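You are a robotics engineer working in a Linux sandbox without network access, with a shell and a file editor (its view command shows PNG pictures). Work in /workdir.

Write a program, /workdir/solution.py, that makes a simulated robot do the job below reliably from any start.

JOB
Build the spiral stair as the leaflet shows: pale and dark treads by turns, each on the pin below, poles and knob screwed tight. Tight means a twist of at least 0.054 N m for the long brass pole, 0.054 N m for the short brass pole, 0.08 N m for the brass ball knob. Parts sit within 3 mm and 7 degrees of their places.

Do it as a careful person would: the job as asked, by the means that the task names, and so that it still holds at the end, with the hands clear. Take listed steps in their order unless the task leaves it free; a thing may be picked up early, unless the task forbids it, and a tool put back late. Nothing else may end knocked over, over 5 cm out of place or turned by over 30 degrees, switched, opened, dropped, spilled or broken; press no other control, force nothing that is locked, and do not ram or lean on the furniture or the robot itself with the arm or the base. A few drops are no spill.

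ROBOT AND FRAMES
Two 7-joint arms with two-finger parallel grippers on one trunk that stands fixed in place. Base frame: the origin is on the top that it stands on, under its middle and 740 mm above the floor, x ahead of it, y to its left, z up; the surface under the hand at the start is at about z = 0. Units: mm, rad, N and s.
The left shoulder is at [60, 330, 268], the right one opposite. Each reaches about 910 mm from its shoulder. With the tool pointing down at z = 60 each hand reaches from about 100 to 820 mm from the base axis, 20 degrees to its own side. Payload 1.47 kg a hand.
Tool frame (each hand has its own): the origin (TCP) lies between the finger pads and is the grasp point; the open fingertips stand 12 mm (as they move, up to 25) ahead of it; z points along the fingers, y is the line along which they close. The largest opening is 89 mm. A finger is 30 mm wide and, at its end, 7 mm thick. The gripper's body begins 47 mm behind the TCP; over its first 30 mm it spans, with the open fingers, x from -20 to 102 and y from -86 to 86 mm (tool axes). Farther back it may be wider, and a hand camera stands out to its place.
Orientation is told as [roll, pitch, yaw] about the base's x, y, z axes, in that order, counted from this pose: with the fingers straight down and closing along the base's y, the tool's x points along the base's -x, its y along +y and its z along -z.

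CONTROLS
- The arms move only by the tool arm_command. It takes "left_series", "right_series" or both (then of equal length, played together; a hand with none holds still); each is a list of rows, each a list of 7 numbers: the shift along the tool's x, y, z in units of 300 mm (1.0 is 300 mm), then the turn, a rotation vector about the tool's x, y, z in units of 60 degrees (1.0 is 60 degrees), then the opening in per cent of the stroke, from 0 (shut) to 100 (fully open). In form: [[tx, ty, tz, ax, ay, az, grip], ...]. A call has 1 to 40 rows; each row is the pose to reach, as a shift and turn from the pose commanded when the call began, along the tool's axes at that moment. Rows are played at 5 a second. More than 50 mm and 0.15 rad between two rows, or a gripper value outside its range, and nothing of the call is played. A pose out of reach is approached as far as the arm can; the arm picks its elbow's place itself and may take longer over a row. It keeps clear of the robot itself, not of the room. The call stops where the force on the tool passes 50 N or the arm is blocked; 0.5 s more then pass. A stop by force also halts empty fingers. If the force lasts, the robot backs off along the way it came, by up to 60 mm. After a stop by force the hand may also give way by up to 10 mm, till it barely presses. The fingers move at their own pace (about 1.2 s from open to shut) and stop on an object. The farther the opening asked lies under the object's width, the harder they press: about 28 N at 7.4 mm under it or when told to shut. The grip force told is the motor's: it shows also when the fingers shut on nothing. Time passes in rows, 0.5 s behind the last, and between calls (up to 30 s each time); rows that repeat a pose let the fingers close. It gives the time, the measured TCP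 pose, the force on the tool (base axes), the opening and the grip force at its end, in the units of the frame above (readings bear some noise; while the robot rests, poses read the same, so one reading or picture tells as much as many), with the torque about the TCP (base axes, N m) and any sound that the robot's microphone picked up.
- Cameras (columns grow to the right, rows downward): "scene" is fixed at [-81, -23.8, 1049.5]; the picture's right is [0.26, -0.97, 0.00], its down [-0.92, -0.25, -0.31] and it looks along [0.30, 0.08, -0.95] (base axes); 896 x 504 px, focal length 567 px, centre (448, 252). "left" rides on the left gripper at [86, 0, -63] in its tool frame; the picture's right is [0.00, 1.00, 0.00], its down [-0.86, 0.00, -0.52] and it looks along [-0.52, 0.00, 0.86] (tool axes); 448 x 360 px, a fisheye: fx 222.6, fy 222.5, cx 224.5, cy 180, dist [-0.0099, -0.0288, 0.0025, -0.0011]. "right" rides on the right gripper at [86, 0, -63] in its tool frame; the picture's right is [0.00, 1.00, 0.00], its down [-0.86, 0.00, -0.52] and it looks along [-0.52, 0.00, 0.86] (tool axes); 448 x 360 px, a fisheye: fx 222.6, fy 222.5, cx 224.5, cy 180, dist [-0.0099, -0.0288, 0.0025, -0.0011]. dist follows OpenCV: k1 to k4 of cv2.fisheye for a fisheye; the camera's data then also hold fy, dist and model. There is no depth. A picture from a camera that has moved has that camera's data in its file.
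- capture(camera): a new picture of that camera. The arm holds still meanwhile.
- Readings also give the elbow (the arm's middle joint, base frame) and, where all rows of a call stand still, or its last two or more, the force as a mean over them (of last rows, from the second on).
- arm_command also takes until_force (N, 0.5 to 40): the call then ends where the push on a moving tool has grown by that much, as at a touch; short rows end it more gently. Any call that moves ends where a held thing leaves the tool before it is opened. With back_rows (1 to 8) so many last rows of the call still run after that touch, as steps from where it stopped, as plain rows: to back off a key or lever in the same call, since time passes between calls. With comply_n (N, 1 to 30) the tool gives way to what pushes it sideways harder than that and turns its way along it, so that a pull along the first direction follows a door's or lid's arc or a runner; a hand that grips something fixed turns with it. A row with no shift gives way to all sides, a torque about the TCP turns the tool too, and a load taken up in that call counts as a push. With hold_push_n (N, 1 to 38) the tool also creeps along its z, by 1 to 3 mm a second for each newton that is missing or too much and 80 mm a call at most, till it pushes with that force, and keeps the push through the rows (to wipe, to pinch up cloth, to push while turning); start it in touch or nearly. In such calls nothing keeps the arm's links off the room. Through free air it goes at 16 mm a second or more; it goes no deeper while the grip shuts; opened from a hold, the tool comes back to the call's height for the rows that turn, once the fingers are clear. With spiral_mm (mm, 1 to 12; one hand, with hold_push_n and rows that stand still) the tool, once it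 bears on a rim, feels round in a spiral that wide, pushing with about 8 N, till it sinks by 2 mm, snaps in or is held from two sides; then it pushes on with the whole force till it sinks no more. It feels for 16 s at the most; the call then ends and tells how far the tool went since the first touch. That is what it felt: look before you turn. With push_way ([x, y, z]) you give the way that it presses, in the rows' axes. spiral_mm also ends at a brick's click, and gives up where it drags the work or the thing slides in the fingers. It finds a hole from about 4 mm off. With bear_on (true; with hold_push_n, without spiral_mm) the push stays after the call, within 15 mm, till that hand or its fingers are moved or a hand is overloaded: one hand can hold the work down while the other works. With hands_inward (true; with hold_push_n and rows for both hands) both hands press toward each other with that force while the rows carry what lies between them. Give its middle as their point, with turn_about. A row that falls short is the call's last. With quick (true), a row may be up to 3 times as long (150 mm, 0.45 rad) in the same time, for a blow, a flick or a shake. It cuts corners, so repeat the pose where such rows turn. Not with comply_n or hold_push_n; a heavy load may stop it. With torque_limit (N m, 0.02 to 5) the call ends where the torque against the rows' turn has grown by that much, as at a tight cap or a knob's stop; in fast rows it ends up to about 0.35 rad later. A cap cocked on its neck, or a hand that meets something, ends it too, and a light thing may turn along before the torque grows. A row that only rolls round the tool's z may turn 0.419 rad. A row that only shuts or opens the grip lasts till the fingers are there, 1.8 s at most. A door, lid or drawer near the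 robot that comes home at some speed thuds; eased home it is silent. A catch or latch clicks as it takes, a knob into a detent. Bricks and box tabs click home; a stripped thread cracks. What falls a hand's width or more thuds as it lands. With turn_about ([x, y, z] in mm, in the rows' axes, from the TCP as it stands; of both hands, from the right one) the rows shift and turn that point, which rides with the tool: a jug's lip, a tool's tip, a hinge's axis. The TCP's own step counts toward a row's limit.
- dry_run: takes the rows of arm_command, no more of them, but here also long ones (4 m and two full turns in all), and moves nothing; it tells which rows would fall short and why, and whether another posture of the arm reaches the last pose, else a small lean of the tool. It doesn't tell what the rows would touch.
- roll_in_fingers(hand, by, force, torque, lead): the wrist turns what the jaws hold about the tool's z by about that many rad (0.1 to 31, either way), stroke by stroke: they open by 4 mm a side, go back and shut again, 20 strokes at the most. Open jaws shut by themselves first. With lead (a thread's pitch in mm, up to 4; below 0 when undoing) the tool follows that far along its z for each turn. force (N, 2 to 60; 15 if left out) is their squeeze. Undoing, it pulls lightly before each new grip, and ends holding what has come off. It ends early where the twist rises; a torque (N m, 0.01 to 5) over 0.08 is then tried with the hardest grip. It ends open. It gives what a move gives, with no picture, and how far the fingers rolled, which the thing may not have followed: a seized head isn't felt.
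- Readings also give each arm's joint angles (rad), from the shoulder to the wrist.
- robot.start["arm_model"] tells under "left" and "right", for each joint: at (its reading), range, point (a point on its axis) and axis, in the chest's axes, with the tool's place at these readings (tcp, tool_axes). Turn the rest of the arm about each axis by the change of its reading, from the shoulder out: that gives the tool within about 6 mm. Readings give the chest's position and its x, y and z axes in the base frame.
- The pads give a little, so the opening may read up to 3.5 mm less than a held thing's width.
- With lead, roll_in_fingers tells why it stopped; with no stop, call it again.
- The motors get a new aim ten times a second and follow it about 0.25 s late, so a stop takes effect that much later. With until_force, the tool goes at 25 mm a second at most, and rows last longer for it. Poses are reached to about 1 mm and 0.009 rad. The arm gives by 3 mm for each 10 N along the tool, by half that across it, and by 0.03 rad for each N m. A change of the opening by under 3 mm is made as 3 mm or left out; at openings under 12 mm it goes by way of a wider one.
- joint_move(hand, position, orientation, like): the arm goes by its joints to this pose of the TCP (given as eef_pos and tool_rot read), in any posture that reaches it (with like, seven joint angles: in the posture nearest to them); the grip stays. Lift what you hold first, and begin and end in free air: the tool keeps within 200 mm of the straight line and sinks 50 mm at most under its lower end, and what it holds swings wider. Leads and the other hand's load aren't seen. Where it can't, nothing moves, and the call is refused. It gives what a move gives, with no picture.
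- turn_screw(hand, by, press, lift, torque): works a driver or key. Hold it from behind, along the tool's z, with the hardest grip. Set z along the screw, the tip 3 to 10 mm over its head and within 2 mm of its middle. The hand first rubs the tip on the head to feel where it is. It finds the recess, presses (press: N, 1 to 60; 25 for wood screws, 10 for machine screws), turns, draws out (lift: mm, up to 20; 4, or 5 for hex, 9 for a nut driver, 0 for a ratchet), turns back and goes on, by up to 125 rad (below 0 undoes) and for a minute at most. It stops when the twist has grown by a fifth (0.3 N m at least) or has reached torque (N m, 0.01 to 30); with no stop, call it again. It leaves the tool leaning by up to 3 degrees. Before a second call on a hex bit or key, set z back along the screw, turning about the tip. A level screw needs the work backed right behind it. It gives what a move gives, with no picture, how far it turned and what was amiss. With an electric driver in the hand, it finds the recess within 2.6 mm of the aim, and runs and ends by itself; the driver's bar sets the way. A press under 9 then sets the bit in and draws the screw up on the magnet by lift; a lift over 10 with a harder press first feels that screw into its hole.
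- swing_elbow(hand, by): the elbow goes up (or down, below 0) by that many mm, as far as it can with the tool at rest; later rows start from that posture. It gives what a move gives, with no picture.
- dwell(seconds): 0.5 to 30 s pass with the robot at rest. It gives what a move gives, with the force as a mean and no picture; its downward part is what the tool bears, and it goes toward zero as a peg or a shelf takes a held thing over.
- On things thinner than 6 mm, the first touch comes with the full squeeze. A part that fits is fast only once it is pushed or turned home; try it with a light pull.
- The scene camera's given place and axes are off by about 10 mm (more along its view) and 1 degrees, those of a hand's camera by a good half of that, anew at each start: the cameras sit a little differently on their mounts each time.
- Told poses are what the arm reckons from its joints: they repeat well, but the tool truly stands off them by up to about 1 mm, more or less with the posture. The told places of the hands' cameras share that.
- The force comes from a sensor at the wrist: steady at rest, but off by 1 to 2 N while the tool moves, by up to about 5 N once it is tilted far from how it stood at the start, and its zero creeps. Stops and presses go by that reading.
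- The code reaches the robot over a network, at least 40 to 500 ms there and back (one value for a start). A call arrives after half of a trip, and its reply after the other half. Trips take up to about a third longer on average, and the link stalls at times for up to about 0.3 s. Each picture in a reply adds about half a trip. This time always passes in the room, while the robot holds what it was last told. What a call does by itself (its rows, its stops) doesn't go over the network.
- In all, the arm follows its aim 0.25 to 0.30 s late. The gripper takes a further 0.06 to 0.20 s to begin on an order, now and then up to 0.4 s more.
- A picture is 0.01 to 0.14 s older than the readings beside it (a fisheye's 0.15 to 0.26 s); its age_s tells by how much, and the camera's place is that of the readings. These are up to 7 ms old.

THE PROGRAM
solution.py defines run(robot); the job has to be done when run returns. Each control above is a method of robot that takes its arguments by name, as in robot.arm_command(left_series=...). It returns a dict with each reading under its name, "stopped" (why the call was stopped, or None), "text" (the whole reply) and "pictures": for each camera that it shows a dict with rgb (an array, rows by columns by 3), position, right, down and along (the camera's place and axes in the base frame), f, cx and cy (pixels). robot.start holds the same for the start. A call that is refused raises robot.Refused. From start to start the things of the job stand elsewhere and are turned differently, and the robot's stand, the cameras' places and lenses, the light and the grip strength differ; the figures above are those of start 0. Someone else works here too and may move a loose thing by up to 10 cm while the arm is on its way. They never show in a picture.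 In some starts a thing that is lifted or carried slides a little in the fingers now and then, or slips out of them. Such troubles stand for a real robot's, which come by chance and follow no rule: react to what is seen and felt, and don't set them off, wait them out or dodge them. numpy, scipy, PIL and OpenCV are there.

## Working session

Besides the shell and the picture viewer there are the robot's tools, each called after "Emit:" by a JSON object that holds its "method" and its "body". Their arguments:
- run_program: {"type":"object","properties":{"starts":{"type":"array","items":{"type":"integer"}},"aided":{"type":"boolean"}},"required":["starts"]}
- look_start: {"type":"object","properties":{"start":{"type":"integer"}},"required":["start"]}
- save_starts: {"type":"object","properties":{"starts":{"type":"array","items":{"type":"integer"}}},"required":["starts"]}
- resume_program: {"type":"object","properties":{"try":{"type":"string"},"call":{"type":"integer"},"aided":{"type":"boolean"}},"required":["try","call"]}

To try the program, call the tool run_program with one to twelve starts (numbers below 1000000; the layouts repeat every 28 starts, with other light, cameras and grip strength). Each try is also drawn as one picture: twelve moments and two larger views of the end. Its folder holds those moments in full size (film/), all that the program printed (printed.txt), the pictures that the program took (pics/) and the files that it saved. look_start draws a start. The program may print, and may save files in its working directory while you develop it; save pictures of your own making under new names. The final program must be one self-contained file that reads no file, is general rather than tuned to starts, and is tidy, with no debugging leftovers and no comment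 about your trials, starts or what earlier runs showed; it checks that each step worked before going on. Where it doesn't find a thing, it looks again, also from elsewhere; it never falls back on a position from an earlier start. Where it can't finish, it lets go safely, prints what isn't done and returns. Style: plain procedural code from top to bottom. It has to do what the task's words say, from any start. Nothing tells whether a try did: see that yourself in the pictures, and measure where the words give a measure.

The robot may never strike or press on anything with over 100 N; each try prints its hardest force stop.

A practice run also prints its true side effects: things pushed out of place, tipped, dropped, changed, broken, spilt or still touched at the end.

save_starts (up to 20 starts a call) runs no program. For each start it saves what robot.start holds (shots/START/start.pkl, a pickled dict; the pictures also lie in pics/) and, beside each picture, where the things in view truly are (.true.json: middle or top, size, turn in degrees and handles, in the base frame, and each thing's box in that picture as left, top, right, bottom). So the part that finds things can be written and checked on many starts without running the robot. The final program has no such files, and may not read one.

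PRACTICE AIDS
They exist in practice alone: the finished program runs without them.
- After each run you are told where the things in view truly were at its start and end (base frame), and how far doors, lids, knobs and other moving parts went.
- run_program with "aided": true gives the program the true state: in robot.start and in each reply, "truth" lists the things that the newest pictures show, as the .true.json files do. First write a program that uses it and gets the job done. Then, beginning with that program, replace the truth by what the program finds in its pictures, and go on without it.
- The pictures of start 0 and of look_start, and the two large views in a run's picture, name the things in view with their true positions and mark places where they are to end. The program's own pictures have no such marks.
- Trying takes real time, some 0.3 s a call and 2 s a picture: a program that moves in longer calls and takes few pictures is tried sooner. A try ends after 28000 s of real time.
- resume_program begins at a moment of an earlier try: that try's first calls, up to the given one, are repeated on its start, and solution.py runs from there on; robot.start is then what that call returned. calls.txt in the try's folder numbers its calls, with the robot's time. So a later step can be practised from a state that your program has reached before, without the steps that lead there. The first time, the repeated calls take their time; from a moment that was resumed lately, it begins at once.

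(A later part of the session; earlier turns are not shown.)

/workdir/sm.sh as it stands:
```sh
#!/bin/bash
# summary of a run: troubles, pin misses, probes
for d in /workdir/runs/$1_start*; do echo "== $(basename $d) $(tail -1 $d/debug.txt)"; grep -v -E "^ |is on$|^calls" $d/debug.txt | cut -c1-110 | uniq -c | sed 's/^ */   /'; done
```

Emit:
{"method": "run_program", "body": {"starts": [159,173,174,177,178,179,180,181,182,183,184,185], "aided": true}}

```text
start 159: the program ran to its end; ended at 1705 s after 717 calls; force stops 0; side effects: none; picture: runs/047_start159/film.png
truly, at the start (base frame, mm): pale maple tread middle [167.0, -243.0, 38.0], turned -18.0 degrees; dark walnut tread middle [256.0, 178.0, 42.0], turned -15.0 degrees; pale maple tread middle [361.0, -122.0, 42.0], turned -15.0 degrees; dark walnut tread middle [466.0, 278.0, 42.0], turned -15.0 degrees; pale maple tread middle [466.0, 178.0, 42.0], turned -15.0 degrees; dark walnut tread middle [174.0, -63.0, 38.0], turned 108.0 degrees; pale maple tread middle [256.0, 278.0, 42.0], turned -15.0 degrees; dark walnut tread middle [361.0, -222.0, 42.0], turned -15.0 degrees; pale maple tread middle [463.0, -107.0, 42.0], turned -122.0 degrees; dark walnut tread middle [361.0, 278.0, 42.0], turned -15.0 degrees; pale maple tread middle [361.0, 178.0, 42.0], turned -15.0 degrees; railed landing middle [476.0, -268.0, 45.0], turned 94.0 degrees; long brass pole middle [438.0, 365.0, 74.0], turned 90.0 degrees; short brass pole middle [382.0, 365.0, 58.0], turned 90.0 degrees; brass ball knob middle [337.0, 407.0, 21.0], turned -171.0 degrees; stair leaflet middle [640.0, 86.0, 133.0], turned -89.0 degrees
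truly, at the end (base frame, mm): pale maple tread middle [325.0, 52.0, 240.0], turned 61.0 degrees; dark walnut tread middle [308.0, -7.0, 122.0], turned -150.0 degrees; pale maple tread middle [297.0, 36.0, 71.0], turned 119.0 degrees; dark walnut tread middle [341.0, 48.0, 223.0], turned 30.0 degrees; pale maple tread middle [352.0, 4.0, 172.0], turned -60.0 degrees; dark walnut tread middle [293.0, 20.0, 88.0], turned 149.0 degrees; pale maple tread middle [353.0, 35.0, 206.0], turned 0.0 degrees; dark walnut tread middle [357.0, 19.0, 189.0], turned -30.0 degrees; pale maple tread middle [297.0, 4.0, 105.0], turned 180.0 degrees; dark walnut tread middle [340.0, -8.0, 156.0], turned -90.0 degrees; pale maple tread middle [324.0, -12.0, 139.0], turned -120.0 degrees; railed landing middle [295.0, 48.0, 259.0], turned 91.0 degrees; short brass pole middle [324.0, 20.0, 206.0], turned 68.0 degrees; brass ball knob middle [324.0, 20.0, 261.0], turned 135.0 degrees; teal t-shirt middle [304.0, 545.0, 34.0], its own corners (two of the hem, then the upper outer ends) [[373.0, 545.0, 2.0], [316.0, 545.0, 1.0], [275.0, 639.0, 1.0], [363.0, 463.0, 5.0]], the middle of its top edge [213.0, 550.0, 2.0], 21% lying open; yellow duster middle [384.0, -495.0, 16.0], its own corners [[398.0, -523.0, 1.0], [309.0, -489.0, 1.0], [391.0, -546.0, 21.0], [520.0, -530.0, 1.0]], 28% lying open
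END calls 717 real 1595 left 0

start 173: the program ran to its end; ended at 1617 s after 659 calls; force stops 0; side effects: none; picture: runs/047_start173/film.png
truly, at the start (base frame, mm): pale maple tread middle [256.0, -422.0, 42.0], turned -15.0 degrees; dark walnut tread middle [256.0, -22.0, 42.0], turned -15.0 degrees; pale maple tread middle [361.0, -322.0, 42.0], turned -15.0 degrees; dark walnut tread middle [517.0, 99.0, 42.0], turned 141.0 degrees; pale maple tread middle [480.0, -23.0, 42.0], turned -64.0 degrees; dark walnut tread middle [173.0, -314.0, 38.0], turned -59.0 degrees; pale maple tread middle [256.0, 78.0, 42.0], turned -15.0 degrees; dark walnut tread middle [361.0, -422.0, 42.0], turned -15.0 degrees; pale maple tread middle [466.0, -322.0, 42.0], turned -15.0 degrees; dark walnut tread middle [361.0, 78.0, 42.0], turned -15.0 degrees; pale maple tread middle [361.0, -22.0, 42.0], turned -15.0 degrees; railed landing middle [480.0, -465.0, 45.0], turned -47.0 degrees; long brass pole middle [438.0, 165.0, 74.0], turned 90.0 degrees; short brass pole middle [382.0, 165.0, 58.0], turned 90.0 degrees; brass ball knob middle [316.0, 183.0, 21.0], turned 176.0 degrees; slate plinth middle [325.0, -180.0, 29.0], turned -90.0 degrees
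truly, at the end (base frame, mm): pale maple tread middle [324.0, -147.0, 240.0], turned 61.0 degrees; dark walnut tread middle [292.0, -179.0, 88.0], turned 150.0 degrees; pale maple tread middle [352.0, -195.0, 172.0], turned -59.0 degrees; dark walnut tread middle [340.0, -151.0, 223.0], turned 30.0 degrees; pale maple tread middle [324.0, -211.0, 139.0], turned -119.0 degrees; dark walnut tread middle [340.0, -207.0, 156.0], turned -89.0 degrees; pale maple tread middle [297.0, -163.0, 71.0], turned 120.0 degrees; dark walnut tread middle [356.0, -180.0, 189.0], turned -30.0 degrees; pale maple tread middle [352.0, -164.0, 206.0], turned 0.0 degrees; dark walnut tread middle [308.0, -207.0, 122.0], turned -149.0 degrees; pale maple tread middle [296.0, -195.0, 105.0], turned -180.0 degrees; railed landing middle [295.0, -151.0, 259.0], turned 91.0 degrees; short brass pole middle [324.0, -179.0, 206.0], turned 90.0 degrees; brass ball knob middle [324.0, -179.0, 261.0], turned 173.0 degrees; teal t-shirt middle [303.0, 345.0, 34.0], its own corners (two of the hem, then the upper outer ends) [[372.0, 345.0, 2.0], [316.0, 345.0, 1.0], [275.0, 439.0, 1.0], [362.0, 263.0, 5.0]], the middle of its top edge [212.0, 350.0, 2.0], 21% lying open; yellow duster middle [384.0, -695.0, 16.0], its own corners [[398.0, -722.0, 1.0], [309.0, -689.0, 1.0], [392.0, -746.0, 21.0], [520.0, -730.0, 1.0]], 28% lying open
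END calls 659 real 1492 left 0

start 174: the program ran to its end; ended at 2008 s after 833 calls; force stops 0; side effects: none; picture: runs/047_start174/film.png
truly, at the start (base frame, mm): pale maple tread middle [155.0, -214.0, 32.0], turned 84.0 degrees; dark walnut tread middle [256.0, 178.0, 42.0], turned -15.0 degrees; pale maple tread middle [361.0, -122.0, 42.0], turned -15.0 degrees; dark walnut tread middle [481.0, 283.0, 42.0], turned 174.0 degrees; pale maple tread middle [491.0, 70.0, 42.0], turned 93.0 degrees; dark walnut tread middle [174.0, -65.0, 38.0], turned 175.0 degrees; pale maple tread middle [256.0, 278.0, 42.0], turned -15.0 degrees; dark walnut tread middle [326.0, -229.0, 42.0], turned -59.0 degrees; pale maple tread middle [470.0, -62.0, 42.0], turned 42.0 degrees; dark walnut tread middle [361.0, 278.0, 42.0], turned -15.0 degrees; pale maple tread middle [362.0, 167.0, 42.0], turned -3.0 degrees; railed landing middle [440.0, -252.0, 45.0], turned -175.0 degrees; long brass pole middle [438.0, 365.0, 74.0], turned 90.0 degrees; short brass pole middle [382.0, 365.0, 58.0], turned 90.0 degrees; brass ball knob middle [274.0, 352.0, 21.0], turned -123.0 degrees; teal t-shirt middle [303.0, 545.0, 34.0], its own corners (two of the hem, then the upper outer ends) [[372.0, 545.0, 2.0], [316.0, 545.0, 1.0], [275.0, 639.0, 1.0], [362.0, 463.0, 5.0]], the middle of its top edge [212.0, 550.0, 2.0], 21% lying open
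truly, at the end (base frame, mm): pale maple tread middle [325.0, 53.0, 240.0], turned 61.0 degrees; dark walnut tread middle [309.0, -7.0, 122.0], turned -149.0 degrees; pale maple tread middle [297.0, 37.0, 71.0], turned 119.0 degrees; dark walnut tread middle [341.0, 49.0, 223.0], turned 31.0 degrees; pale maple tread middle [353.0, 5.0, 172.0], turned -59.0 degrees; dark walnut tread middle [293.0, 21.0, 88.0], turned 150.0 degrees; pale maple tread middle [353.0, 36.0, 206.0], turned 1.0 degrees; dark walnut tread middle [341.0, -7.0, 156.0], turned -89.0 degrees; pale maple tread middle [297.0, 5.0, 105.0], turned -180.0 degrees; dark walnut tread middle [357.0, 21.0, 189.0], turned -29.0 degrees; pale maple tread middle [325.0, -11.0, 139.0], turned -119.0 degrees; railed landing middle [295.0, 49.0, 259.0], turned 91.0 degrees; short brass pole middle [324.0, 20.0, 206.0], turned 90.0 degrees; brass ball knob middle [324.0, 21.0, 261.0], turned 177.0 degrees; teal t-shirt middle [303.0, 545.0, 34.0], its own corners (two of the hem, then the upper outer ends) [[372.0, 545.0, 2.0], [316.0, 545.0, 1.0], [275.0, 639.0, 1.0], [362.0, 463.0, 5.0]], the middle of its top edge [212.0, 550.0, 2.0], 21% lying open; yellow duster middle [384.0, -495.0, 16.0], its own corners [[398.0, -522.0, 1.0], [309.0, -489.0, 1.0], [392.0, -546.0, 21.0], [520.0, -530.0, 1.0]], 28% lying open
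END calls 833 real 1707 left 0

start 177: the program ran to its end; ended at 1504 s after 626 calls; force stops 0; side effects: none; picture: runs/047_start177/film.png
truly, at the start (base frame, mm): pale maple tread middle [254.0, -353.0, 42.0], turned -174.0 degrees; dark walnut tread middle [153.0, 18.0, 32.0], turned 53.0 degrees; pale maple tread middle [361.0, -222.0, 42.0], turned -15.0 degrees; dark walnut tread middle [466.0, 178.0, 42.0], turned -15.0 degrees; pale maple tread middle [479.0, -31.0, 42.0], turned 81.0 degrees; dark walnut tread middle [156.0, -186.0, 32.0], turned 55.0 degrees; pale maple tread middle [256.0, 178.0, 42.0], turned -15.0 degrees; dark walnut tread middle [361.0, -322.0, 42.0], turned -15.0 degrees; pale maple tread middle [458.0, -166.0, 42.0], turned 101.0 degrees; dark walnut tread middle [361.0, 178.0, 42.0], turned -15.0 degrees; pale maple tread middle [361.0, 78.0, 42.0], turned -15.0 degrees; railed landing middle [474.0, -324.0, 45.0], turned -35.0 degrees; long brass pole middle [438.0, 265.0, 74.0], turned 90.0 degrees; short brass pole middle [382.0, 265.0, 58.0], turned 90.0 degrees; brass ball knob middle [269.0, 260.0, 21.0], turned -8.0 degrees; teal t-shirt middle [304.0, 445.0, 34.0], its own corners (two of the hem, then the upper outer ends) [[373.0, 445.0, 2.0], [316.0, 445.0, 1.0], [275.0, 539.0, 1.0], [363.0, 363.0, 5.0]], the middle of its top edge [213.0, 450.0, 2.0], 21% lying open
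truly, at the end (base frame, mm): pale maple tread middle [325.0, -47.0, 240.0], turned 60.0 degrees; dark walnut tread middle [292.0, -79.0, 88.0], turned 149.0 degrees; pale maple tread middle [296.0, -95.0, 105.0], turned 180.0 degrees; dark walnut tread middle [356.0, -80.0, 189.0], turned -30.0 degrees; pale maple tread middle [324.0, -111.0, 139.0], turned -120.0 degrees; dark walnut tread middle [308.0, -107.0, 122.0], turned -150.0 degrees; pale maple tread middle [353.0, -65.0, 206.0], turned -1.0 degrees; dark walnut tread middle [341.0, -52.0, 223.0], turned 29.0 degrees; pale maple tread middle [352.0, -96.0, 172.0], turned -60.0 degrees; dark walnut tread middle [340.0, -108.0, 156.0], turned -90.0 degrees; pale maple tread middle [297.0, -63.0, 71.0], turned 119.0 degrees; railed landing middle [296.0, -51.0, 259.0], turned 90.0 degrees; short brass pole middle [324.0, -80.0, 206.0], turned 46.0 degrees; brass ball knob middle [324.0, -80.0, 261.0], turned 176.0 degrees; teal t-shirt middle [304.0, 445.0, 34.0], its own corners (two of the hem, then the upper outer ends) [[373.0, 445.0, 2.0], [316.0, 445.0, 1.0], [275.0, 539.0, 1.0], [363.0, 363.0, 5.0]], the middle of its top edge [213.0, 450.0, 2.0], 21% lying open; yellow duster middle [384.0, -595.0, 16.0], its own corners [[398.0, -623.0, 1.0], [309.0, -589.0, 1.0], [391.0, -646.0, 21.0], [520.0, -630.0, 1.0]], 28% lying open
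END calls 626 real 1442 left 0

start 178: the program ran to its end; ended at 1726 s after 673 calls; force stops 0; side effects: none; picture: runs/047_start178/film.png
truly, at the start (base frame, mm): pale maple tread middle [256.0, -222.0, 42.0], turned -15.0 degrees; dark walnut tread middle [256.0, 178.0, 42.0], turned -15.0 degrees; pale maple tread middle [361.0, -122.0, 42.0], turned -15.0 degrees; dark walnut tread middle [466.0, 278.0, 42.0], turned -15.0 degrees; pale maple tread middle [466.0, 178.0, 42.0], turned -15.0 degrees; dark walnut tread middle [213.0, -124.0, 42.0], turned 23.0 degrees; pale maple tread middle [267.0, 273.0, 42.0], turned 92.0 degrees; dark walnut tread middle [361.0, -222.0, 42.0], turned -15.0 degrees; pale maple tread middle [477.0, -51.0, 42.0], turned 59.0 degrees; dark walnut tread middle [361.0, 278.0, 42.0], turned -15.0 degrees; pale maple tread middle [361.0, 178.0, 42.0], turned -15.0 degrees; railed landing middle [468.0, -208.0, 45.0], turned -90.0 degrees; long brass pole middle [438.0, 365.0, 74.0], turned 90.0 degrees; short brass pole middle [382.0, 365.0, 58.0], turned 90.0 degrees; brass ball knob middle [313.0, 382.0, 21.0], turned -113.0 degrees; stair leaflet middle [643.0, -55.0, 133.0], turned -90.0 degrees
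truly, at the end (base frame, mm): pale maple tread middle [325.0, 53.0, 240.0], turned 61.0 degrees; dark walnut tread middle [292.0, 21.0, 88.0], turned 149.0 degrees; pale maple tread middle [297.0, 37.0, 71.0], turned 119.0 degrees; dark walnut tread middle [341.0, 49.0, 223.0], turned 31.0 degrees; pale maple tread middle [352.0, 4.0, 172.0], turned -59.0 degrees; dark walnut tread middle [308.0, -7.0, 122.0], turned -150.0 degrees; pale maple tread middle [352.0, 37.0, 206.0], turned 0.0 degrees; dark walnut tread middle [340.0, -7.0, 156.0], turned -89.0 degrees; pale maple tread middle [324.0, -11.0, 139.0], turned -120.0 degrees; dark walnut tread middle [357.0, 20.0, 189.0], turned -29.0 degrees; pale maple tread middle [297.0, 5.0, 105.0], turned 180.0 degrees; railed landing middle [296.0, 49.0, 259.0], turned 91.0 degrees; short brass pole middle [324.0, 21.0, 206.0], turned 77.0 degrees; brass ball knob middle [324.0, 21.0, 261.0], turned 153.0 degrees; teal t-shirt middle [304.0, 545.0, 34.0], its own corners (two of the hem, then the upper outer ends) [[373.0, 545.0, 2.0], [316.0, 545.0, 1.0], [275.0, 639.0, 1.0], [363.0, 463.0, 5.0]], the middle of its top edge [213.0, 550.0, 2.0], 21% lying open; yellow duster middle [384.0, -495.0, 16.0], its own corners [[398.0, -523.0, 1.0], [309.0, -489.0, 1.0], [391.0, -546.0, 21.0], [520.0, -530.0, 1.0]], 28% lying open
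END calls 673 real 1596 left 0

start 179: the program ran to its end; ended at 1763 s after 697 calls; force stops 0; side effects: none; picture: runs/047_start179/film.png
truly, at the start (base frame, mm): pale maple tread middle [196.0, -281.0, 42.0], turned -42.0 degrees; dark walnut tread middle [206.0, 128.0, 42.0], turned -15.0 degrees; pale maple tread middle [311.0, -172.0, 42.0], turned -15.0 degrees; dark walnut tread middle [416.0, 228.0, 42.0], turned -15.0 degrees; pale maple tread middle [421.0, 5.0, 42.0], turned 129.0 degrees; dark walnut tread middle [107.0, -168.0, 32.0], turned -13.0 degrees; pale maple tread middle [206.0, 228.0, 42.0], turned -15.0 degrees; dark walnut tread middle [311.0, -272.0, 42.0], turned -15.0 degrees; pale maple tread middle [412.0, -160.0, 42.0], turned 97.0 degrees; dark walnut tread middle [311.0, 228.0, 42.0], turned -15.0 degrees; pale maple tread middle [353.0, 113.0, 42.0], turned 30.0 degrees; railed landing middle [394.0, -384.0, 45.0], turned 140.0 degrees; long brass pole middle [388.0, 315.0, 74.0], turned 90.0 degrees; short brass pole middle [332.0, 315.0, 58.0], turned 90.0 degrees; brass ball knob middle [273.0, 313.0, 21.0], turned 23.0 degrees; stair leaflet middle [594.0, -24.0, 133.0], turned -90.0 degrees
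truly, at the end (base frame, mm): pale maple tread middle [275.0, 3.0, 240.0], turned 62.0 degrees; dark walnut tread middle [243.0, -29.0, 88.0], turned 150.0 degrees; pale maple tread middle [248.0, -13.0, 71.0], turned 119.0 degrees; dark walnut tread middle [307.0, -29.0, 189.0], turned -29.0 degrees; pale maple tread middle [303.0, -45.0, 172.0], turned -59.0 degrees; dark walnut tread middle [259.0, -57.0, 122.0], turned -149.0 degrees; pale maple tread middle [303.0, -13.0, 206.0], turned 1.0 degrees; dark walnut tread middle [291.0, -1.0, 223.0], turned 31.0 degrees; pale maple tread middle [247.0, -45.0, 105.0], turned -180.0 degrees; dark walnut tread middle [291.0, -57.0, 156.0], turned -89.0 degrees; pale maple tread middle [275.0, -61.0, 139.0], turned -119.0 degrees; railed landing middle [246.0, -1.0, 259.0], turned 92.0 degrees; short brass pole middle [275.0, -30.0, 206.0], turned 76.0 degrees; brass ball knob middle [275.0, -30.0, 261.0], turned 178.0 degrees; teal t-shirt middle [253.0, 495.0, 34.0], its own corners (two of the hem, then the upper outer ends) [[322.0, 495.0, 2.0], [266.0, 495.0, 1.0], [225.0, 589.0, 1.0], [312.0, 413.0, 5.0]], the middle of its top edge [162.0, 500.0, 2.0], 21% lying open; yellow duster middle [334.0, -545.0, 16.0], its own corners [[348.0, -572.0, 1.0], [259.0, -539.0, 1.0], [342.0, -596.0, 21.0], [470.0, -580.0, 1.0]], 28% lying open
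END calls 697 real 1565 left 0

start 180: the program ran to its end; ended at 1519 s after 652 calls; force stops 0; side effects: none; picture: runs/047_start180/film.png
truly, at the start (base frame, mm): pale maple tread middle [227.0, -333.0, 42.0], turned 23.0 degrees; dark walnut tread middle [256.0, 78.0, 42.0], turned -15.0 degrees; pale maple tread middle [361.0, -222.0, 42.0], turned -15.0 degrees; dark walnut tread middle [466.0, 178.0, 42.0], turned -15.0 degrees; pale maple tread middle [472.0, 2.0, 42.0], turned 146.0 degrees; dark walnut tread middle [252.0, -217.0, 42.0], turned -165.0 degrees; pale maple tread middle [256.0, 178.0, 42.0], turned -15.0 degrees; dark walnut tread middle [361.0, -322.0, 42.0], turned -15.0 degrees; pale maple tread middle [465.0, -132.0, 42.0], turned -122.0 degrees; dark walnut tread middle [361.0, 178.0, 42.0], turned -15.0 degrees; pale maple tread middle [361.0, 78.0, 42.0], turned -15.0 degrees; railed landing middle [471.0, -381.0, 45.0], turned 158.0 degrees; long brass pole middle [438.0, 265.0, 74.0], turned 90.0 degrees; short brass pole middle [382.0, 265.0, 58.0], turned 90.0 degrees; brass ball knob middle [342.0, 251.0, 21.0], turned 111.0 degrees; slate plinth middle [325.0, -80.0, 29.0], turned -90.0 degrees
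truly, at the end (base frame, mm): pale maple tread middle [323.0, -48.0, 240.0], turned 61.0 degrees; dark walnut tread middle [291.0, -80.0, 88.0], turned 150.0 degrees; pale maple tread middle [295.0, -64.0, 71.0], turned 119.0 degrees; dark walnut tread middle [355.0, -81.0, 189.0], turned -30.0 degrees; pale maple tread middle [351.0, -65.0, 206.0], turned 0.0 degrees; dark walnut tread middle [306.0, -108.0, 122.0], turned -150.0 degrees; pale maple tread middle [322.0, -113.0, 139.0], turned -120.0 degrees; dark walnut tread middle [339.0, -53.0, 223.0], turned 30.0 degrees; pale maple tread middle [350.0, -97.0, 172.0], turned -60.0 degrees; dark walnut tread middle [338.0, -108.0, 156.0], turned -90.0 degrees; pale maple tread middle [295.0, -96.0, 105.0], turned 180.0 degrees; railed landing middle [294.0, -52.0, 259.0], turned 91.0 degrees; short brass pole middle [323.0, -81.0, 206.0], turned 84.0 degrees; brass ball knob middle [323.0, -81.0, 261.0], turned 176.0 degrees; teal t-shirt middle [304.0, 445.0, 34.0], its own corners (two of the hem, then the upper outer ends) [[373.0, 445.0, 2.0], [316.0, 445.0, 1.0], [275.0, 539.0, 1.0], [363.0, 363.0, 5.0]], the middle of its top edge [213.0, 450.0, 2.0], 21% lying open; yellow duster middle [384.0, -595.0, 16.0], its own corners [[398.0, -623.0, 1.0], [309.0, -589.0, 1.0], [391.0, -646.0, 21.0], [520.0, -630.0, 1.0]], 28% lying open
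END calls 652 real 1484 left 0

start 181: the program ran to its end; ended at 1931 s after 750 calls; force stops 0; side effects: none; picture: runs/047_start181/film.png
truly, at the start (base frame, mm): pale maple tread middle [180.0, -282.0, 42.0], turned -135.0 degrees; dark walnut tread middle [117.0, 54.0, 37.0], turned -79.0 degrees; pale maple tread middle [311.0, -172.0, 42.0], turned -15.0 degrees; dark walnut tread middle [416.0, 228.0, 42.0], turned -15.0 degrees; pale maple tread middle [419.0, 115.0, 42.0], turned 99.0 degrees; dark walnut tread middle [114.0, -132.0, 38.0], turned -45.0 degrees; pale maple tread middle [224.0, 166.0, 42.0], turned -88.0 degrees; dark walnut tread middle [311.0, -272.0, 42.0], turned -15.0 degrees; pale maple tread middle [416.0, -172.0, 42.0], turned -15.0 degrees; dark walnut tread middle [311.0, 228.0, 42.0], turned -15.0 degrees; pale maple tread middle [311.0, 128.0, 42.0], turned -15.0 degrees; railed landing middle [424.0, -273.0, 45.0], turned -35.0 degrees; long brass pole middle [388.0, 315.0, 74.0], turned 90.0 degrees; short brass pole middle [332.0, 315.0, 58.0], turned 90.0 degrees; brass ball knob middle [211.0, 346.0, 21.0], turned -138.0 degrees; stair leaflet middle [589.0, -30.0, 133.0], turned -90.0 degrees
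truly, at the end (base frame, mm): pale maple tread middle [302.0, -45.0, 172.0], turned -59.0 degrees; dark walnut tread middle [291.0, -57.0, 156.0], turned -89.0 degrees; pale maple tread middle [247.0, -13.0, 71.0], turned 120.0 degrees; dark walnut tread middle [258.0, -56.0, 122.0], turned -149.0 degrees; pale maple tread middle [274.0, -61.0, 139.0], turned -119.0 degrees; dark walnut tread middle [307.0, -29.0, 189.0], turned -30.0 degrees; pale maple tread middle [275.0, 4.0, 240.0], turned 61.0 degrees; dark walnut tread middle [291.0, -1.0, 223.0], turned 31.0 degrees; pale maple tread middle [247.0, -44.0, 105.0], turned -180.0 degrees; dark walnut tread middle [243.0, -28.0, 88.0], turned 150.0 degrees; pale maple tread middle [303.0, -13.0, 206.0], turned 1.0 degrees; railed landing middle [245.0, 0.0, 259.0], turned 91.0 degrees; short brass pole middle [274.0, -29.0, 206.0], turned 66.0 degrees; brass ball knob middle [274.0, -29.0, 261.0], turned 170.0 degrees; teal t-shirt middle [253.0, 495.0, 34.0], its own corners (two of the hem, then the upper outer ends) [[322.0, 495.0, 2.0], [266.0, 495.0, 1.0], [225.0, 589.0, 1.0], [312.0, 413.0, 5.0]], the middle of its top edge [162.0, 500.0, 2.0], 21% lying open; yellow duster middle [334.0, -545.0, 16.0], its own corners [[348.0, -572.0, 1.0], [259.0, -539.0, 1.0], [342.0, -596.0, 21.0], [470.0, -580.0, 1.0]], 28% lying open
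END calls 750 real 1622 left 0

start 182: the program ran to its end; ended at 1628 s after 685 calls; force stops 0; side effects: none; picture: runs/047_start182/film.png
truly, at the start (base frame, mm): pale maple tread middle [256.0, -322.0, 42.0], turned -15.0 degrees; dark walnut tread middle [256.0, 78.0, 42.0], turned -15.0 degrees; pale maple tread middle [361.0, -222.0, 42.0], turned -15.0 degrees; dark walnut tread middle [466.0, 178.0, 42.0], turned -15.0 degrees; pale maple tread middle [467.0, 52.0, 42.0], turned -154.0 degrees; dark walnut tread middle [256.0, -222.0, 42.0], turned -15.0 degrees; pale maple tread middle [256.0, 178.0, 42.0], turned -15.0 degrees; dark walnut tread middle [361.0, -322.0, 42.0], turned -15.0 degrees; pale maple tread middle [488.0, -119.0, 42.0], turned -107.0 degrees; dark walnut tread middle [367.0, 162.0, 42.0], turned 0.0 degrees; pale maple tread middle [361.0, 78.0, 42.0], turned -15.0 degrees; railed landing middle [478.0, -334.0, 45.0], turned -2.0 degrees; long brass pole middle [438.0, 265.0, 74.0], turned 90.0 degrees; short brass pole middle [382.0, 265.0, 58.0], turned 90.0 degrees; brass ball knob middle [337.0, 309.0, 21.0], turned 118.0 degrees; stair leaflet middle [646.0, -74.0, 133.0], turned -90.0 degrees
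truly, at the end (base frame, mm): pale maple tread middle [325.0, -47.0, 240.0], turned 61.0 degrees; dark walnut tread middle [293.0, -79.0, 88.0], turned 149.0 degrees; pale maple tread middle [352.0, -96.0, 172.0], turned -60.0 degrees; dark walnut tread middle [340.0, -107.0, 156.0], turned -90.0 degrees; pale maple tread middle [297.0, -63.0, 71.0], turned 119.0 degrees; dark walnut tread middle [357.0, -80.0, 189.0], turned -30.0 degrees; pale maple tread middle [325.0, -112.0, 139.0], turned -120.0 degrees; dark walnut tread middle [341.0, -52.0, 223.0], turned 31.0 degrees; pale maple tread middle [353.0, -64.0, 206.0], turned 0.0 degrees; dark walnut tread middle [309.0, -107.0, 122.0], turned -150.0 degrees; pale maple tread middle [297.0, -95.0, 105.0], turned 180.0 degrees; railed landing middle [296.0, -51.0, 259.0], turned 91.0 degrees; short brass pole middle [325.0, -80.0, 206.0], turned 69.0 degrees; brass ball knob middle [325.0, -80.0, 261.0], turned 175.0 degrees; teal t-shirt middle [303.0, 445.0, 34.0], its own corners (two of the hem, then the upper outer ends) [[372.0, 445.0, 2.0], [316.0, 445.0, 1.0], [275.0, 539.0, 1.0], [362.0, 363.0, 5.0]], the middle of its top edge [212.0, 450.0, 2.0], 21% lying open; yellow duster middle [384.0, -595.0, 16.0], its own corners [[398.0, -622.0, 1.0], [309.0, -589.0, 1.0], [392.0, -646.0, 21.0], [520.0, -630.0, 1.0]], 28% lying open
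END calls 685 real 1558 left 0

start 183: the program ran to its end; ended at 1574 s after 592 calls; force stops 0; side effects: none; picture: runs/047_start183/film.png
truly, at the start (base frame, mm): pale maple tread middle [151.0, -215.0, 34.0], turned 28.0 degrees; dark walnut tread middle [260.0, 170.0, 42.0], turned 107.0 degrees; pale maple tread middle [361.0, -122.0, 42.0], turned -15.0 degrees; dark walnut tread middle [466.0, 278.0, 42.0], turned -15.0 degrees; pale maple tread middle [465.0, 102.0, 42.0], turned 110.0 degrees; dark walnut tread middle [202.0, -117.0, 42.0], turned 80.0 degrees; pale maple tread middle [256.0, 278.0, 42.0], turned -15.0 degrees; dark walnut tread middle [337.0, -231.0, 42.0], turned 148.0 degrees; pale maple tread middle [466.0, -122.0, 42.0], turned -15.0 degrees; dark walnut tread middle [361.0, 278.0, 42.0], turned -15.0 degrees; pale maple tread middle [361.0, 178.0, 42.0], turned -15.0 degrees; railed landing middle [478.0, -268.0, 45.0], turned 26.0 degrees; long brass pole middle [438.0, 365.0, 74.0], turned 90.0 degrees; short brass pole middle [382.0, 365.0, 58.0], turned 90.0 degrees; brass ball knob middle [290.0, 365.0, 26.0], turned 90.0 degrees; stair leaflet middle [639.0, 21.0, 133.0], turned -92.0 degrees
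truly, at the end (base frame, mm): pale maple tread middle [325.0, 53.0, 240.0], turned 61.0 degrees; dark walnut tread middle [341.0, -7.0, 156.0], turned -89.0 degrees; pale maple tread middle [297.0, 37.0, 71.0], turned 120.0 degrees; dark walnut tread middle [341.0, 48.0, 223.0], turned 31.0 degrees; pale maple tread middle [297.0, 5.0, 105.0], turned -180.0 degrees; dark walnut tread middle [293.0, 21.0, 88.0], turned 150.0 degrees; pale maple tread middle [353.0, 36.0, 206.0], turned 1.0 degrees; dark walnut tread middle [308.0, -7.0, 122.0], turned -149.0 degrees; pale maple tread middle [324.0, -11.0, 139.0], turned -119.0 degrees; dark walnut tread middle [357.0, 20.0, 189.0], turned -29.0 degrees; pale maple tread middle [352.0, 5.0, 172.0], turned -59.0 degrees; railed landing middle [295.0, 49.0, 259.0], turned 91.0 degrees; short brass pole middle [324.0, 20.0, 206.0], turned 66.0 degrees; brass ball knob middle [324.0, 20.0, 261.0], turned 72.0 degrees; teal t-shirt middle [303.0, 545.0, 34.0], its own corners (two of the hem, then the upper outer ends) [[372.0, 545.0, 2.0], [316.0, 545.0, 1.0], [275.0, 639.0, 1.0], [362.0, 463.0, 5.0]], the middle of its top edge [212.0, 550.0, 2.0], 21% lying open; yellow duster middle [384.0, -495.0, 16.0], its own corners [[398.0, -522.0, 1.0], [309.0, -489.0, 1.0], [392.0, -546.0, 21.0], [520.0, -530.0, 1.0]], 28% lying open
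END calls 592 real 1438 left 0

start 184: the program ran to its end; ended at 1682 s after 640 calls; force stops 0; side effects: none; picture: runs/047_start184/film.png
truly, at the start (base frame, mm): pale maple tread middle [187.0, -332.0, 40.0], turned -101.0 degrees; dark walnut tread middle [256.0, 78.0, 42.0], turned -15.0 degrees; pale maple tread middle [361.0, -222.0, 42.0], turned -15.0 degrees; dark walnut tread middle [466.0, 178.0, 42.0], turned -15.0 degrees; pale maple tread middle [466.0, 78.0, 42.0], turned -15.0 degrees; dark walnut tread middle [176.0, -196.0, 39.0], turned -9.0 degrees; pale maple tread middle [256.0, 178.0, 42.0], turned -15.0 degrees; dark walnut tread middle [361.0, -322.0, 42.0], turned -15.0 degrees; pale maple tread middle [466.0, -222.0, 42.0], turned -15.0 degrees; dark walnut tread middle [361.0, 178.0, 42.0], turned -15.0 degrees; pale maple tread middle [363.0, 57.0, 42.0], turned -96.0 degrees; railed landing middle [511.0, -415.0, 45.0], turned -20.0 degrees; long brass pole middle [438.0, 265.0, 74.0], turned 90.0 degrees; short brass pole middle [382.0, 265.0, 58.0], turned 90.0 degrees; brass ball knob middle [266.0, 300.0, 21.0], turned -87.0 degrees; slate plinth middle [325.0, -80.0, 29.0], turned -90.0 degrees
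truly, at the end (base frame, mm): pale maple tread middle [324.0, -47.0, 240.0], turned 61.0 degrees; dark walnut tread middle [293.0, -79.0, 88.0], turned 150.0 degrees; pale maple tread middle [297.0, -63.0, 71.0], turned 120.0 degrees; dark walnut tread middle [356.0, -79.0, 189.0], turned -29.0 degrees; pale maple tread middle [352.0, -95.0, 173.0], turned -59.0 degrees; dark walnut tread middle [309.0, -107.0, 122.0], turned -149.0 degrees; pale maple tread middle [352.0, -63.0, 206.0], turned 1.0 degrees; dark walnut tread middle [341.0, -51.0, 223.0], turned 31.0 degrees; pale maple tread middle [325.0, -111.0, 139.0], turned -119.0 degrees; dark walnut tread middle [341.0, -107.0, 156.0], turned -89.0 degrees; pale maple tread middle [297.0, -95.0, 105.0], turned -180.0 degrees; railed landing middle [295.0, -51.0, 259.0], turned 92.0 degrees; short brass pole middle [324.0, -79.0, 206.0], turned 91.0 degrees; brass ball knob middle [324.0, -79.0, 261.0], turned 179.0 degrees; teal t-shirt middle [303.0, 445.0, 34.0], its own corners (two of the hem, then the upper outer ends) [[372.0, 445.0, 2.0], [316.0, 445.0, 1.0], [275.0, 539.0, 1.0], [362.0, 363.0, 5.0]], the middle of its top edge [212.0, 450.0, 2.0], 21% lying open; yellow duster middle [384.0, -595.0, 16.0], its own corners [[398.0, -622.0, 1.0], [309.0, -589.0, 1.0], [392.0, -646.0, 21.0], [520.0, -630.0, 1.0]], 28% lying open
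END calls 640 real 1553 left 0

start 185: the program ran to its end; ended at 1617 s after 600 calls; force stops 0; side effects: none; picture: runs/047_start185/film.png
truly, at the start (base frame, mm): pale maple tread middle [247.0, -344.0, 42.0], turned 173.0 degrees; dark walnut tread middle [256.0, 78.0, 42.0], turned -15.0 degrees; pale maple tread middle [361.0, -222.0, 42.0], turned -15.0 degrees; dark walnut tread middle [466.0, 178.0, 42.0], turned -15.0 degrees; pale maple tread middle [472.0, 47.0, 42.0], turned -93.0 degrees; dark walnut tread middle [152.0, -220.0, 32.0], turned 84.0 degrees; pale maple tread middle [256.0, 178.0, 42.0], turned -15.0 degrees; dark walnut tread middle [361.0, -322.0, 42.0], turned -15.0 degrees; pale maple tread middle [473.0, -217.0, 42.0], turned 171.0 degrees; dark walnut tread middle [361.0, 178.0, 42.0], turned -15.0 degrees; pale maple tread middle [361.0, 78.0, 42.0], turned -15.0 degrees; railed landing middle [508.0, -411.0, 45.0], turned -163.0 degrees; long brass pole middle [438.0, 265.0, 74.0], turned 90.0 degrees; short brass pole middle [382.0, 265.0, 58.0], turned 90.0 degrees; brass ball knob middle [295.0, 338.0, 16.0], turned 86.0 degrees; slate plinth middle [325.0, -80.0, 29.0], turned -90.0 degrees
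truly, at the end (base frame, mm): pale maple tread middle [352.0, -96.0, 172.0], turned -60.0 degrees; dark walnut tread middle [293.0, -79.0, 88.0], turned 150.0 degrees; pale maple tread middle [297.0, -63.0, 71.0], turned 119.0 degrees; dark walnut tread middle [341.0, -52.0, 223.0], turned 30.0 degrees; pale maple tread middle [325.0, -111.0, 139.0], turned -119.0 degrees; dark walnut tread middle [309.0, -107.0, 122.0], turned -150.0 degrees; pale maple tread middle [353.0, -64.0, 206.0], turned 0.0 degrees; dark walnut tread middle [341.0, -107.0, 156.0], turned -90.0 degrees; pale maple tread middle [325.0, -47.0, 240.0], turned 60.0 degrees; dark walnut tread middle [357.0, -80.0, 189.0], turned -30.0 degrees; pale maple tread middle [297.0, -95.0, 105.0], turned 180.0 degrees; railed landing middle [296.0, -51.0, 259.0], turned 91.0 degrees; short brass pole middle [325.0, -80.0, 206.0], turned 69.0 degrees; brass ball knob middle [325.0, -80.0, 261.0], turned 72.0 degrees; teal t-shirt middle [304.0, 445.0, 34.0], its own corners (two of the hem, then the upper outer ends) [[373.0, 445.0, 2.0], [316.0, 445.0, 1.0], [275.0, 539.0, 1.0], [363.0, 363.0, 5.0]], the middle of its top edge [213.0, 450.0, 2.0], 21% lying open; yellow duster middle [384.0, -595.0, 16.0], its own corners [[398.0, -623.0, 1.0], [309.0, -589.0, 1.0], [391.0, -646.0, 21.0], [520.0, -630.0, 1.0]], 28% lying open
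END calls 600 real 1458 left 0
```

```bash
cd /workdir && cp -r src src_047; ./sm.sh 047
```

```text
== 047_start159 calls 717 real 1595 robot 1704.5
   1 tread 7: the tread slipped out of the fingers
   1 tread 9: the tread slipped out of the fingers
== 047_start173 calls 659 real 1492 robot 1617.1
== 047_start174 calls 833 real 1707 robot 2007.9
   1 tread 1: the tread slipped out of the fingers
   2 tread 8: the tread slipped out of the fingers
   1 tread 10: the tread slipped out of the fingers
== 047_start177 calls 626 real 1442 robot 1503.6
== 047_start178 calls 673 real 1596 robot 1725.5
== 047_start179 calls 697 real 1565 robot 1763.0
== 047_start180 calls 652 real 1484 robot 1518.5
== 047_start181 calls 750 real 1622 robot 1930.5
== 047_start182 calls 685 real 1558 robot 1627.5
   1 short pole: the short pole slipped out of the fingers
== 047_start183 calls 592 real 1438 robot 1573.7
== 047_start184 calls 640 real 1552 robot 1682.0
== 047_start185 calls 600 real 1458 robot 1616.8
```

```bash
cd /workdir && cat src/a_shapes.py src/b2_fallen.py
```

```text
"""Build the model spiral stair: long pole, seven treads, short pole, four treads, landing, knob.

Everything is found with the hand cameras, by laying the parts' outlines over the pictures.
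Lengths are in mm, angles in rad. A pose is a pair (position, rotation matrix).
"""
from itertools import product
from types import SimpleNamespace as Record

import cv2
import numpy as np
from scipy.spatial.distance import cdist
from scipy.spatial.transform import Rotation

DEG = np.pi / 180
UP = np.array([0.0, 0.0, 1.0])
HANDS = ("right", "left")


class Trouble(Exception):
    """A step that did not work."""


# ---------------------------------------------------------------- poses

def turn(vector):
    """The rotation matrix of a rotation vector."""
    return cv2.Rodrigues(np.asarray(vector, float))[0]


def turn_between(R0, R1):
    """The rotation vector, in base axes, that leads from R0 to R1."""
    return Rotation.from_matrix(R1 @ R0.T).as_rotvec()


def spin(angle):
    return turn(angle * UP)


def wrap(angle):
    return (angle + np.pi) % (2 * np.pi) - np.pi


def heading(R):
    """The turn about the vertical of a part or a tool, told by its y axis."""
    return np.arctan2(-R[0, 1], R[1, 1])


def lean(R):
    """How far a part is from upright."""
    return np.arccos(np.clip(R[2, 2], -1, 1))


def upright(way):
    """The least turn that points a direction straight up."""
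    return Rotation.align_vectors([UP], [way])[0].as_matrix()


def tool_axes(roll, pitch, yaw):
    return Rotation.from_euler("xyz", [roll, pitch, yaw]).as_matrix() @ np.diag([-1.0, 1.0, -1.0])


def chain(a, b):
    return a[0] + a[1] @ b[0], a[1] @ b[1]


def invert(pose):
    return -pose[0] @ pose[1], pose[1].T


def shifted(pose, shift):
    return pose[0] + shift, pose[1]


def outward(pose, points):
    return points @ pose[1].T + pose[0]


def inward(pose, points):
    return (points - pose[0]) @ pose[1]


def polar(radius, degrees):
    return radius * np.cos(degrees * DEG), radius * np.sin(degrees * DEG)


def norm(vectors):
    return np.linalg.norm(vectors, axis=-1)


# ---------------------------------------------------------------- the kit

MAT_TOP = 10.0
SLAB_TOP = 16.7          # over the plinth's foot
BOSS_TOP = 29.0
RISE = 17.0              # of one tread
FIRST_PIN = 120 * DEG    # in the plinth's axes
STUD = 9.0
BALL_MIDDLE = 19.0       # over the knob's foot
POLE_BODY = {"long pole": 119.0, "short pole": 86.0}
WEDGE = {"tread": 15 * DEG, "landing": 35 * DEG}   # the middle of a step's plate
DROOP = turn([*polar(2.3 * DEG, 130), 0])          # of a step that hangs on the pole


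def prism(corners, z0, z1):
    return Record(form="prism", corners=np.array(corners, float), z0=z0, z1=z1)


def block(x0, x1, y0, y1, z0, z1):
    return prism([[x0, y0], [x1, y0], [x1, y1], [x0, y1]], z0, z1)


def rod(xy, r, z0, z1, rims=()):
    return Record(form="rod", xy=np.array(xy, float), r=r, z0=z0, z1=z1, rims=rims)


def rim(xy, r, z):
    return Record(form="rim", xy=np.array(xy, float), r=r, rims=(z,))


def ball(xy, r, z):
    return Record(form="ball", middle=np.array([*xy, z], float), r=r)


def step_shape(end, balusters, height):
    """A hub with a wedge of a plate. The origin is under the hub, the pin's hole lies on x."""
    arc = [polar(68, a) for a in np.linspace(-9.2, end, round(end / 8) + 2)]
    solids = [prism([polar(12, -89)] + arc + [polar(12, end + 80)], 0, 6),
              rod((0, 0), 12, 0, RISE, (0, RISE)), rim((0, 0), 6.4, RISE), rim((57.2, 0), 2.8, 6)]
    for angle in balusters:
        solids += [rod(polar(63.2, angle), 1.27, 6, height), ball(polar(63.2, angle), 2.3, height)]
    return solids


def pole_shape(body):
    return [rod((0, 0), 6, 0, body - 1.2, (0, body - 1.2)), rod((0, 0), 3, body - 1.2, body + STUD - 0.6, (body + STUD - 0.6,))]


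BOSS = [rod((0, 0), 12, SLAB_TOP, BOSS_TOP, (SLAB_TOP, BOSS_TOP)), rod((0, 0), 3, BOSS_TOP, 37.4, (37.4,))]
SHAPES = {
    "boss": BOSS,
    "hub": [rod((0, 0), 12, 6, RISE, (RISE,)), rim((0, 0), 6.4, RISE)],
    "plinth": [block(-80, 80, -80, 80, 0, SLAB_TOP), *BOSS, rod(polar(57.2, 120), 4.5, SLAB_TOP, BOSS_TOP, (SLAB_TOP, BOSS_TOP)),
               rod(polar(57.2, 120), 2, BOSS_TOP, 34.5)],
    "tread": step_shape(38.8, [10.5], 62.6) + [rod(polar(57.2, 30), 4.5, 6, RISE, (RISE,)), rod(polar(57.2, 30), 2, RISE, 22.5)],
    "landing": step_shape(78.8, [10.5, 31.5, 52.5, 73.5], 69),
    "long pole": pole_shape(POLE_BODY["long pole"]),
    "short pole": pole_shape(POLE_BODY["short pole"]),
    "knob": [rod((0, 0), 9, 0, 11, (0,)), ball((0, 0), 12, BALL_MIDDLE)],
    "holder": [block(-40, 40, -11, 11, 0, 18)],
}


def spheres_of(solids):
    """Spheres (x, y, z, r) that stand in for a shape where clearances are reckoned."""
    found = []
    for s in solids:
        if s.form == "ball":
            found.append([*s.middle, s.r])
        elif s.form == "rod":
            r = max(s.r, 3)
            found += [[*s.xy, z, r + 1] for z in np.linspace(s.z0 + r / 2, s.z1 - r / 2, int((s.z1 - s.z0) / (1.5 * r)) + 2)]
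        elif s.form == "prism":
            r, middle = (s.z1 - s.z0) / 2 + 1, s.corners.mean(0)
            inset = s.corners - (s.corners - middle) / norm(s.corners - middle)[:, None] * r
            for share in np.linspace(1, 0, int(norm(inset - middle).min() / (3 * r)) + 2, endpoint=False):
                ring = middle + share * (inset - middle)
                for a, b in zip(ring, np.roll(ring, -1, 0)):
                    found += [[*xy, (s.z0 + s.z1) / 2, r]
                              for xy in np.linspace(a, b, int(norm(b - a) / (2 * r)) + 1, endpoint=False)]
    return np.array(found)


SPHERES = {kind: spheres_of(solids) for kind, solids in SHAPES.items()}
SPHERES["landing"] = np.vstack([SPHERES["landing"], [[*polar(63.2, a), 65, 5] for a in range(10, 78, 6)]])


def spheres_at(kind, pose):
    return np.c_[outward(pose, SPHERES[kind][:, :3]), SPHERES[kind][:, 3]]


def hand_boxes(width):
    """The gripper with its camera as boxes (x0, x1, y0, y1, z0, z1) in the tool's axes."""
    half, tip = width / 2, 25 - 13 * (max(width - 30, 0) / 59) ** 2
    finger = [[-12.5, 12.5, half, half + 8, tip - 12, tip], [-16, 16, half, half + 13, -45, tip - 6],
              [-8, 8, half, half + 32, -45, tip - 43], [-8, 8, half, min(half + 51, 86), -62, -31]]
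    other = [[x0, x1, -y1, -y0, z0, z1] for x0, x1, y0, y1, z0, z1 in finger]
    body = [[-27, 30, -53, 53, -85, -44], [-38, 38, -53, 53, -160, -85], [-53, 0, -18, 18, -120, -77],
            [38, 80, -12, 12, -120, -86], [70, 104, -22, 22, -90, -56]]
    return np.array(finger + other + body, float)


# ---------------------------------------------------------------- finding a part that has fallen

VOXEL = 3.0
VOLUME = (46, 100, 100)   # cells along z, y and x


def directions(count):
    """Unit vectors spread evenly from straight up to straight down."""
    z, angle = np.linspace(1, -1, count), np.arange(count) * np.pi * (3 - np.sqrt(5))
    return np.c_[np.sqrt(1 - z * z) * np.cos(angle), np.sqrt(1 - z * z) * np.sin(angle), z]


WAYS = directions(70)[:35]


def evidence(views, corner, known):
    """For each cell of a volume and each of WAYS: how well the pictures show an edge there that runs that way
    and belongs to no known part."""
    cells = corner + VOXEL * np.indices(VOLUME).reshape(3, -1).T[:, ::-1]
    total, count = np.zeros((len(WAYS), len(cells)), np.float32), np.full(len(cells), 0.7, np.float32)
    for view in views:
        field = edge_field(view.even, 4.0) * view.open[..., None]
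        for kind, pose in known:
            for u, v in np.round(seen_edges(view, alone(kind), pose)[1]).astype(int):
                field[v - 2:v + 3, u - 2:u + 3] = 0
        waves = [(np.cos(a), np.sin(a)) for a in np.arange(12) * 30 * DEG]
        maps = np.array([cv2.GaussianBlur(cv2.dilate(np.clip(-field @ wave, 0, 1) ** 2, np.ones((4, 4))), (0, 0), 1.2)
                         for wave in waves])
        uv = project(view, cells)
        seen = np.flatnonzero(in_sight(view, uv.reshape(-1, VOLUME[2], 2)))
        u, v = np.ceil(uv[seen]).astype(int).T
        rates = np.array([project(view, cells[seen] + e) - uv[seen] for e in np.eye(3)], np.float32).T
        for layer, way in zip(total, WAYS.astype(np.float32)):
            along = rates @ way
            layer[seen] += maps[np.round(np.arctan2(along[1], along[0]) / (15 * DEG)).astype(int) % 12, v, u]
        count[seen] += 1
    return (255 * total / count).astype(np.uint16)


def squared_up(pose):
    """The same pose of a round part, with its x axis pointing as far down as it can."""
    axis = pose[1][:, 2]
    return pose[0], spin(np.arctan2(axis[1], axis[0])) @ turn([0, lean(pose[1]), 0])


def find_fallen(views, kind, spot, known):
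    """A part within 100 mm of a spot, however it lies, or None."""
    corner = np.array([*(spot - VOXEL * np.array(VOLUME[1:]) / 2), 0])
    volume = evidence(best_views(views, np.array([*spot, 30]), 5), corner, known)
    strides, span, found = np.array([1, VOLUME[2], VOLUME[1] * VOLUME[2]]), 15 * VOLUME[1] * VOLUME[2], []
    for up in (directions(280) if kind in WEDGE else
               [turn([0, -a * DEG, 0])[:, 2] for a in range(0 if kind == "knob" else 54, 121, 6)]):
        eye = 1e4 * (up + 0.2 * upright(up)[0])
        points, ways = outline(SHAPES[kind], eye, 2.0)
        low = (points @ up).min()
        keep = np.flatnonzero(~hidden(SHAPES[kind], points, eye, -0.12) & (points @ up < low + 85))
        keep = keep[np.linspace(0, len(keep) - 1, 60).astype(int)]
        for R in [spin(a) @ upright(up) for a in np.arange(0, 360, 12 if kind in WEDGE else 5) * DEG]:
            turned = points[keep] @ R.T
            least = np.array([*turned[:, :2].min(0), low])
            steps = np.round((turned - least) / VOXEL).astype(int)
            scores = np.zeros(span, np.uint16)
            for layer, offset in zip(abs(ways[keep] @ R.T @ WAYS.T).argmax(1), steps @ strides):
                scores += volume[layer, offset:offset + span]
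            scores = scores.reshape(-1, *VOLUME[1:])[:, :VOLUME[1] - steps[:, 1].max(), :VOLUME[2] - steps[:, 0].max()]
            best = np.unravel_index(scores.argmax(), scores.shape)
            found.append((int(scores[best]), corner + VOXEL * np.array(best[::-1]) - least, R))
    guesses = []
    for _, p, R in sorted(found, key=lambda entry: -entry[0])[:400]:
        if len(guesses) < 16 and not any(at_pose((p, R), guess, 8, 0.3) for guess in guesses):
            guesses.append((p, R))
    parts = [best_fit(best_views(views, guess[0], 4), kind, [guess], (20, 20, 20, 0.3, 0.3, 0.3), known) for guess in guesses]
    part = max((part for part in parts if part.quality > GOOD and (kind not in POLE_BODY or is_brass(views, part))),
               key=lambda part: part.quality, default=None)
    if part and kind == "knob":
        part = knob_near(views, middle_of(part), known)
        return part if vacant(outward(part.pose, BALL_MIDDLE * UP), known) else None
    if part and kind in POLE_BODY:
        ends = [part.pose, chain(part.pose, ((POLE_BODY[kind] + STUD) * UP, turn([np.pi, 0, 0])))]
        guesses = [chain(pose, (slide * UP, np.eye(3))) for pose in ends for slide in range(-9, 10, 3)]
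        part = best_fit(best_views(views, part.pose[0], 4), kind, guesses, (3, 3, 3, 0.05, 0.05, 0.05), known)
        part.pose = squared_up(part.pose)
    return part
```

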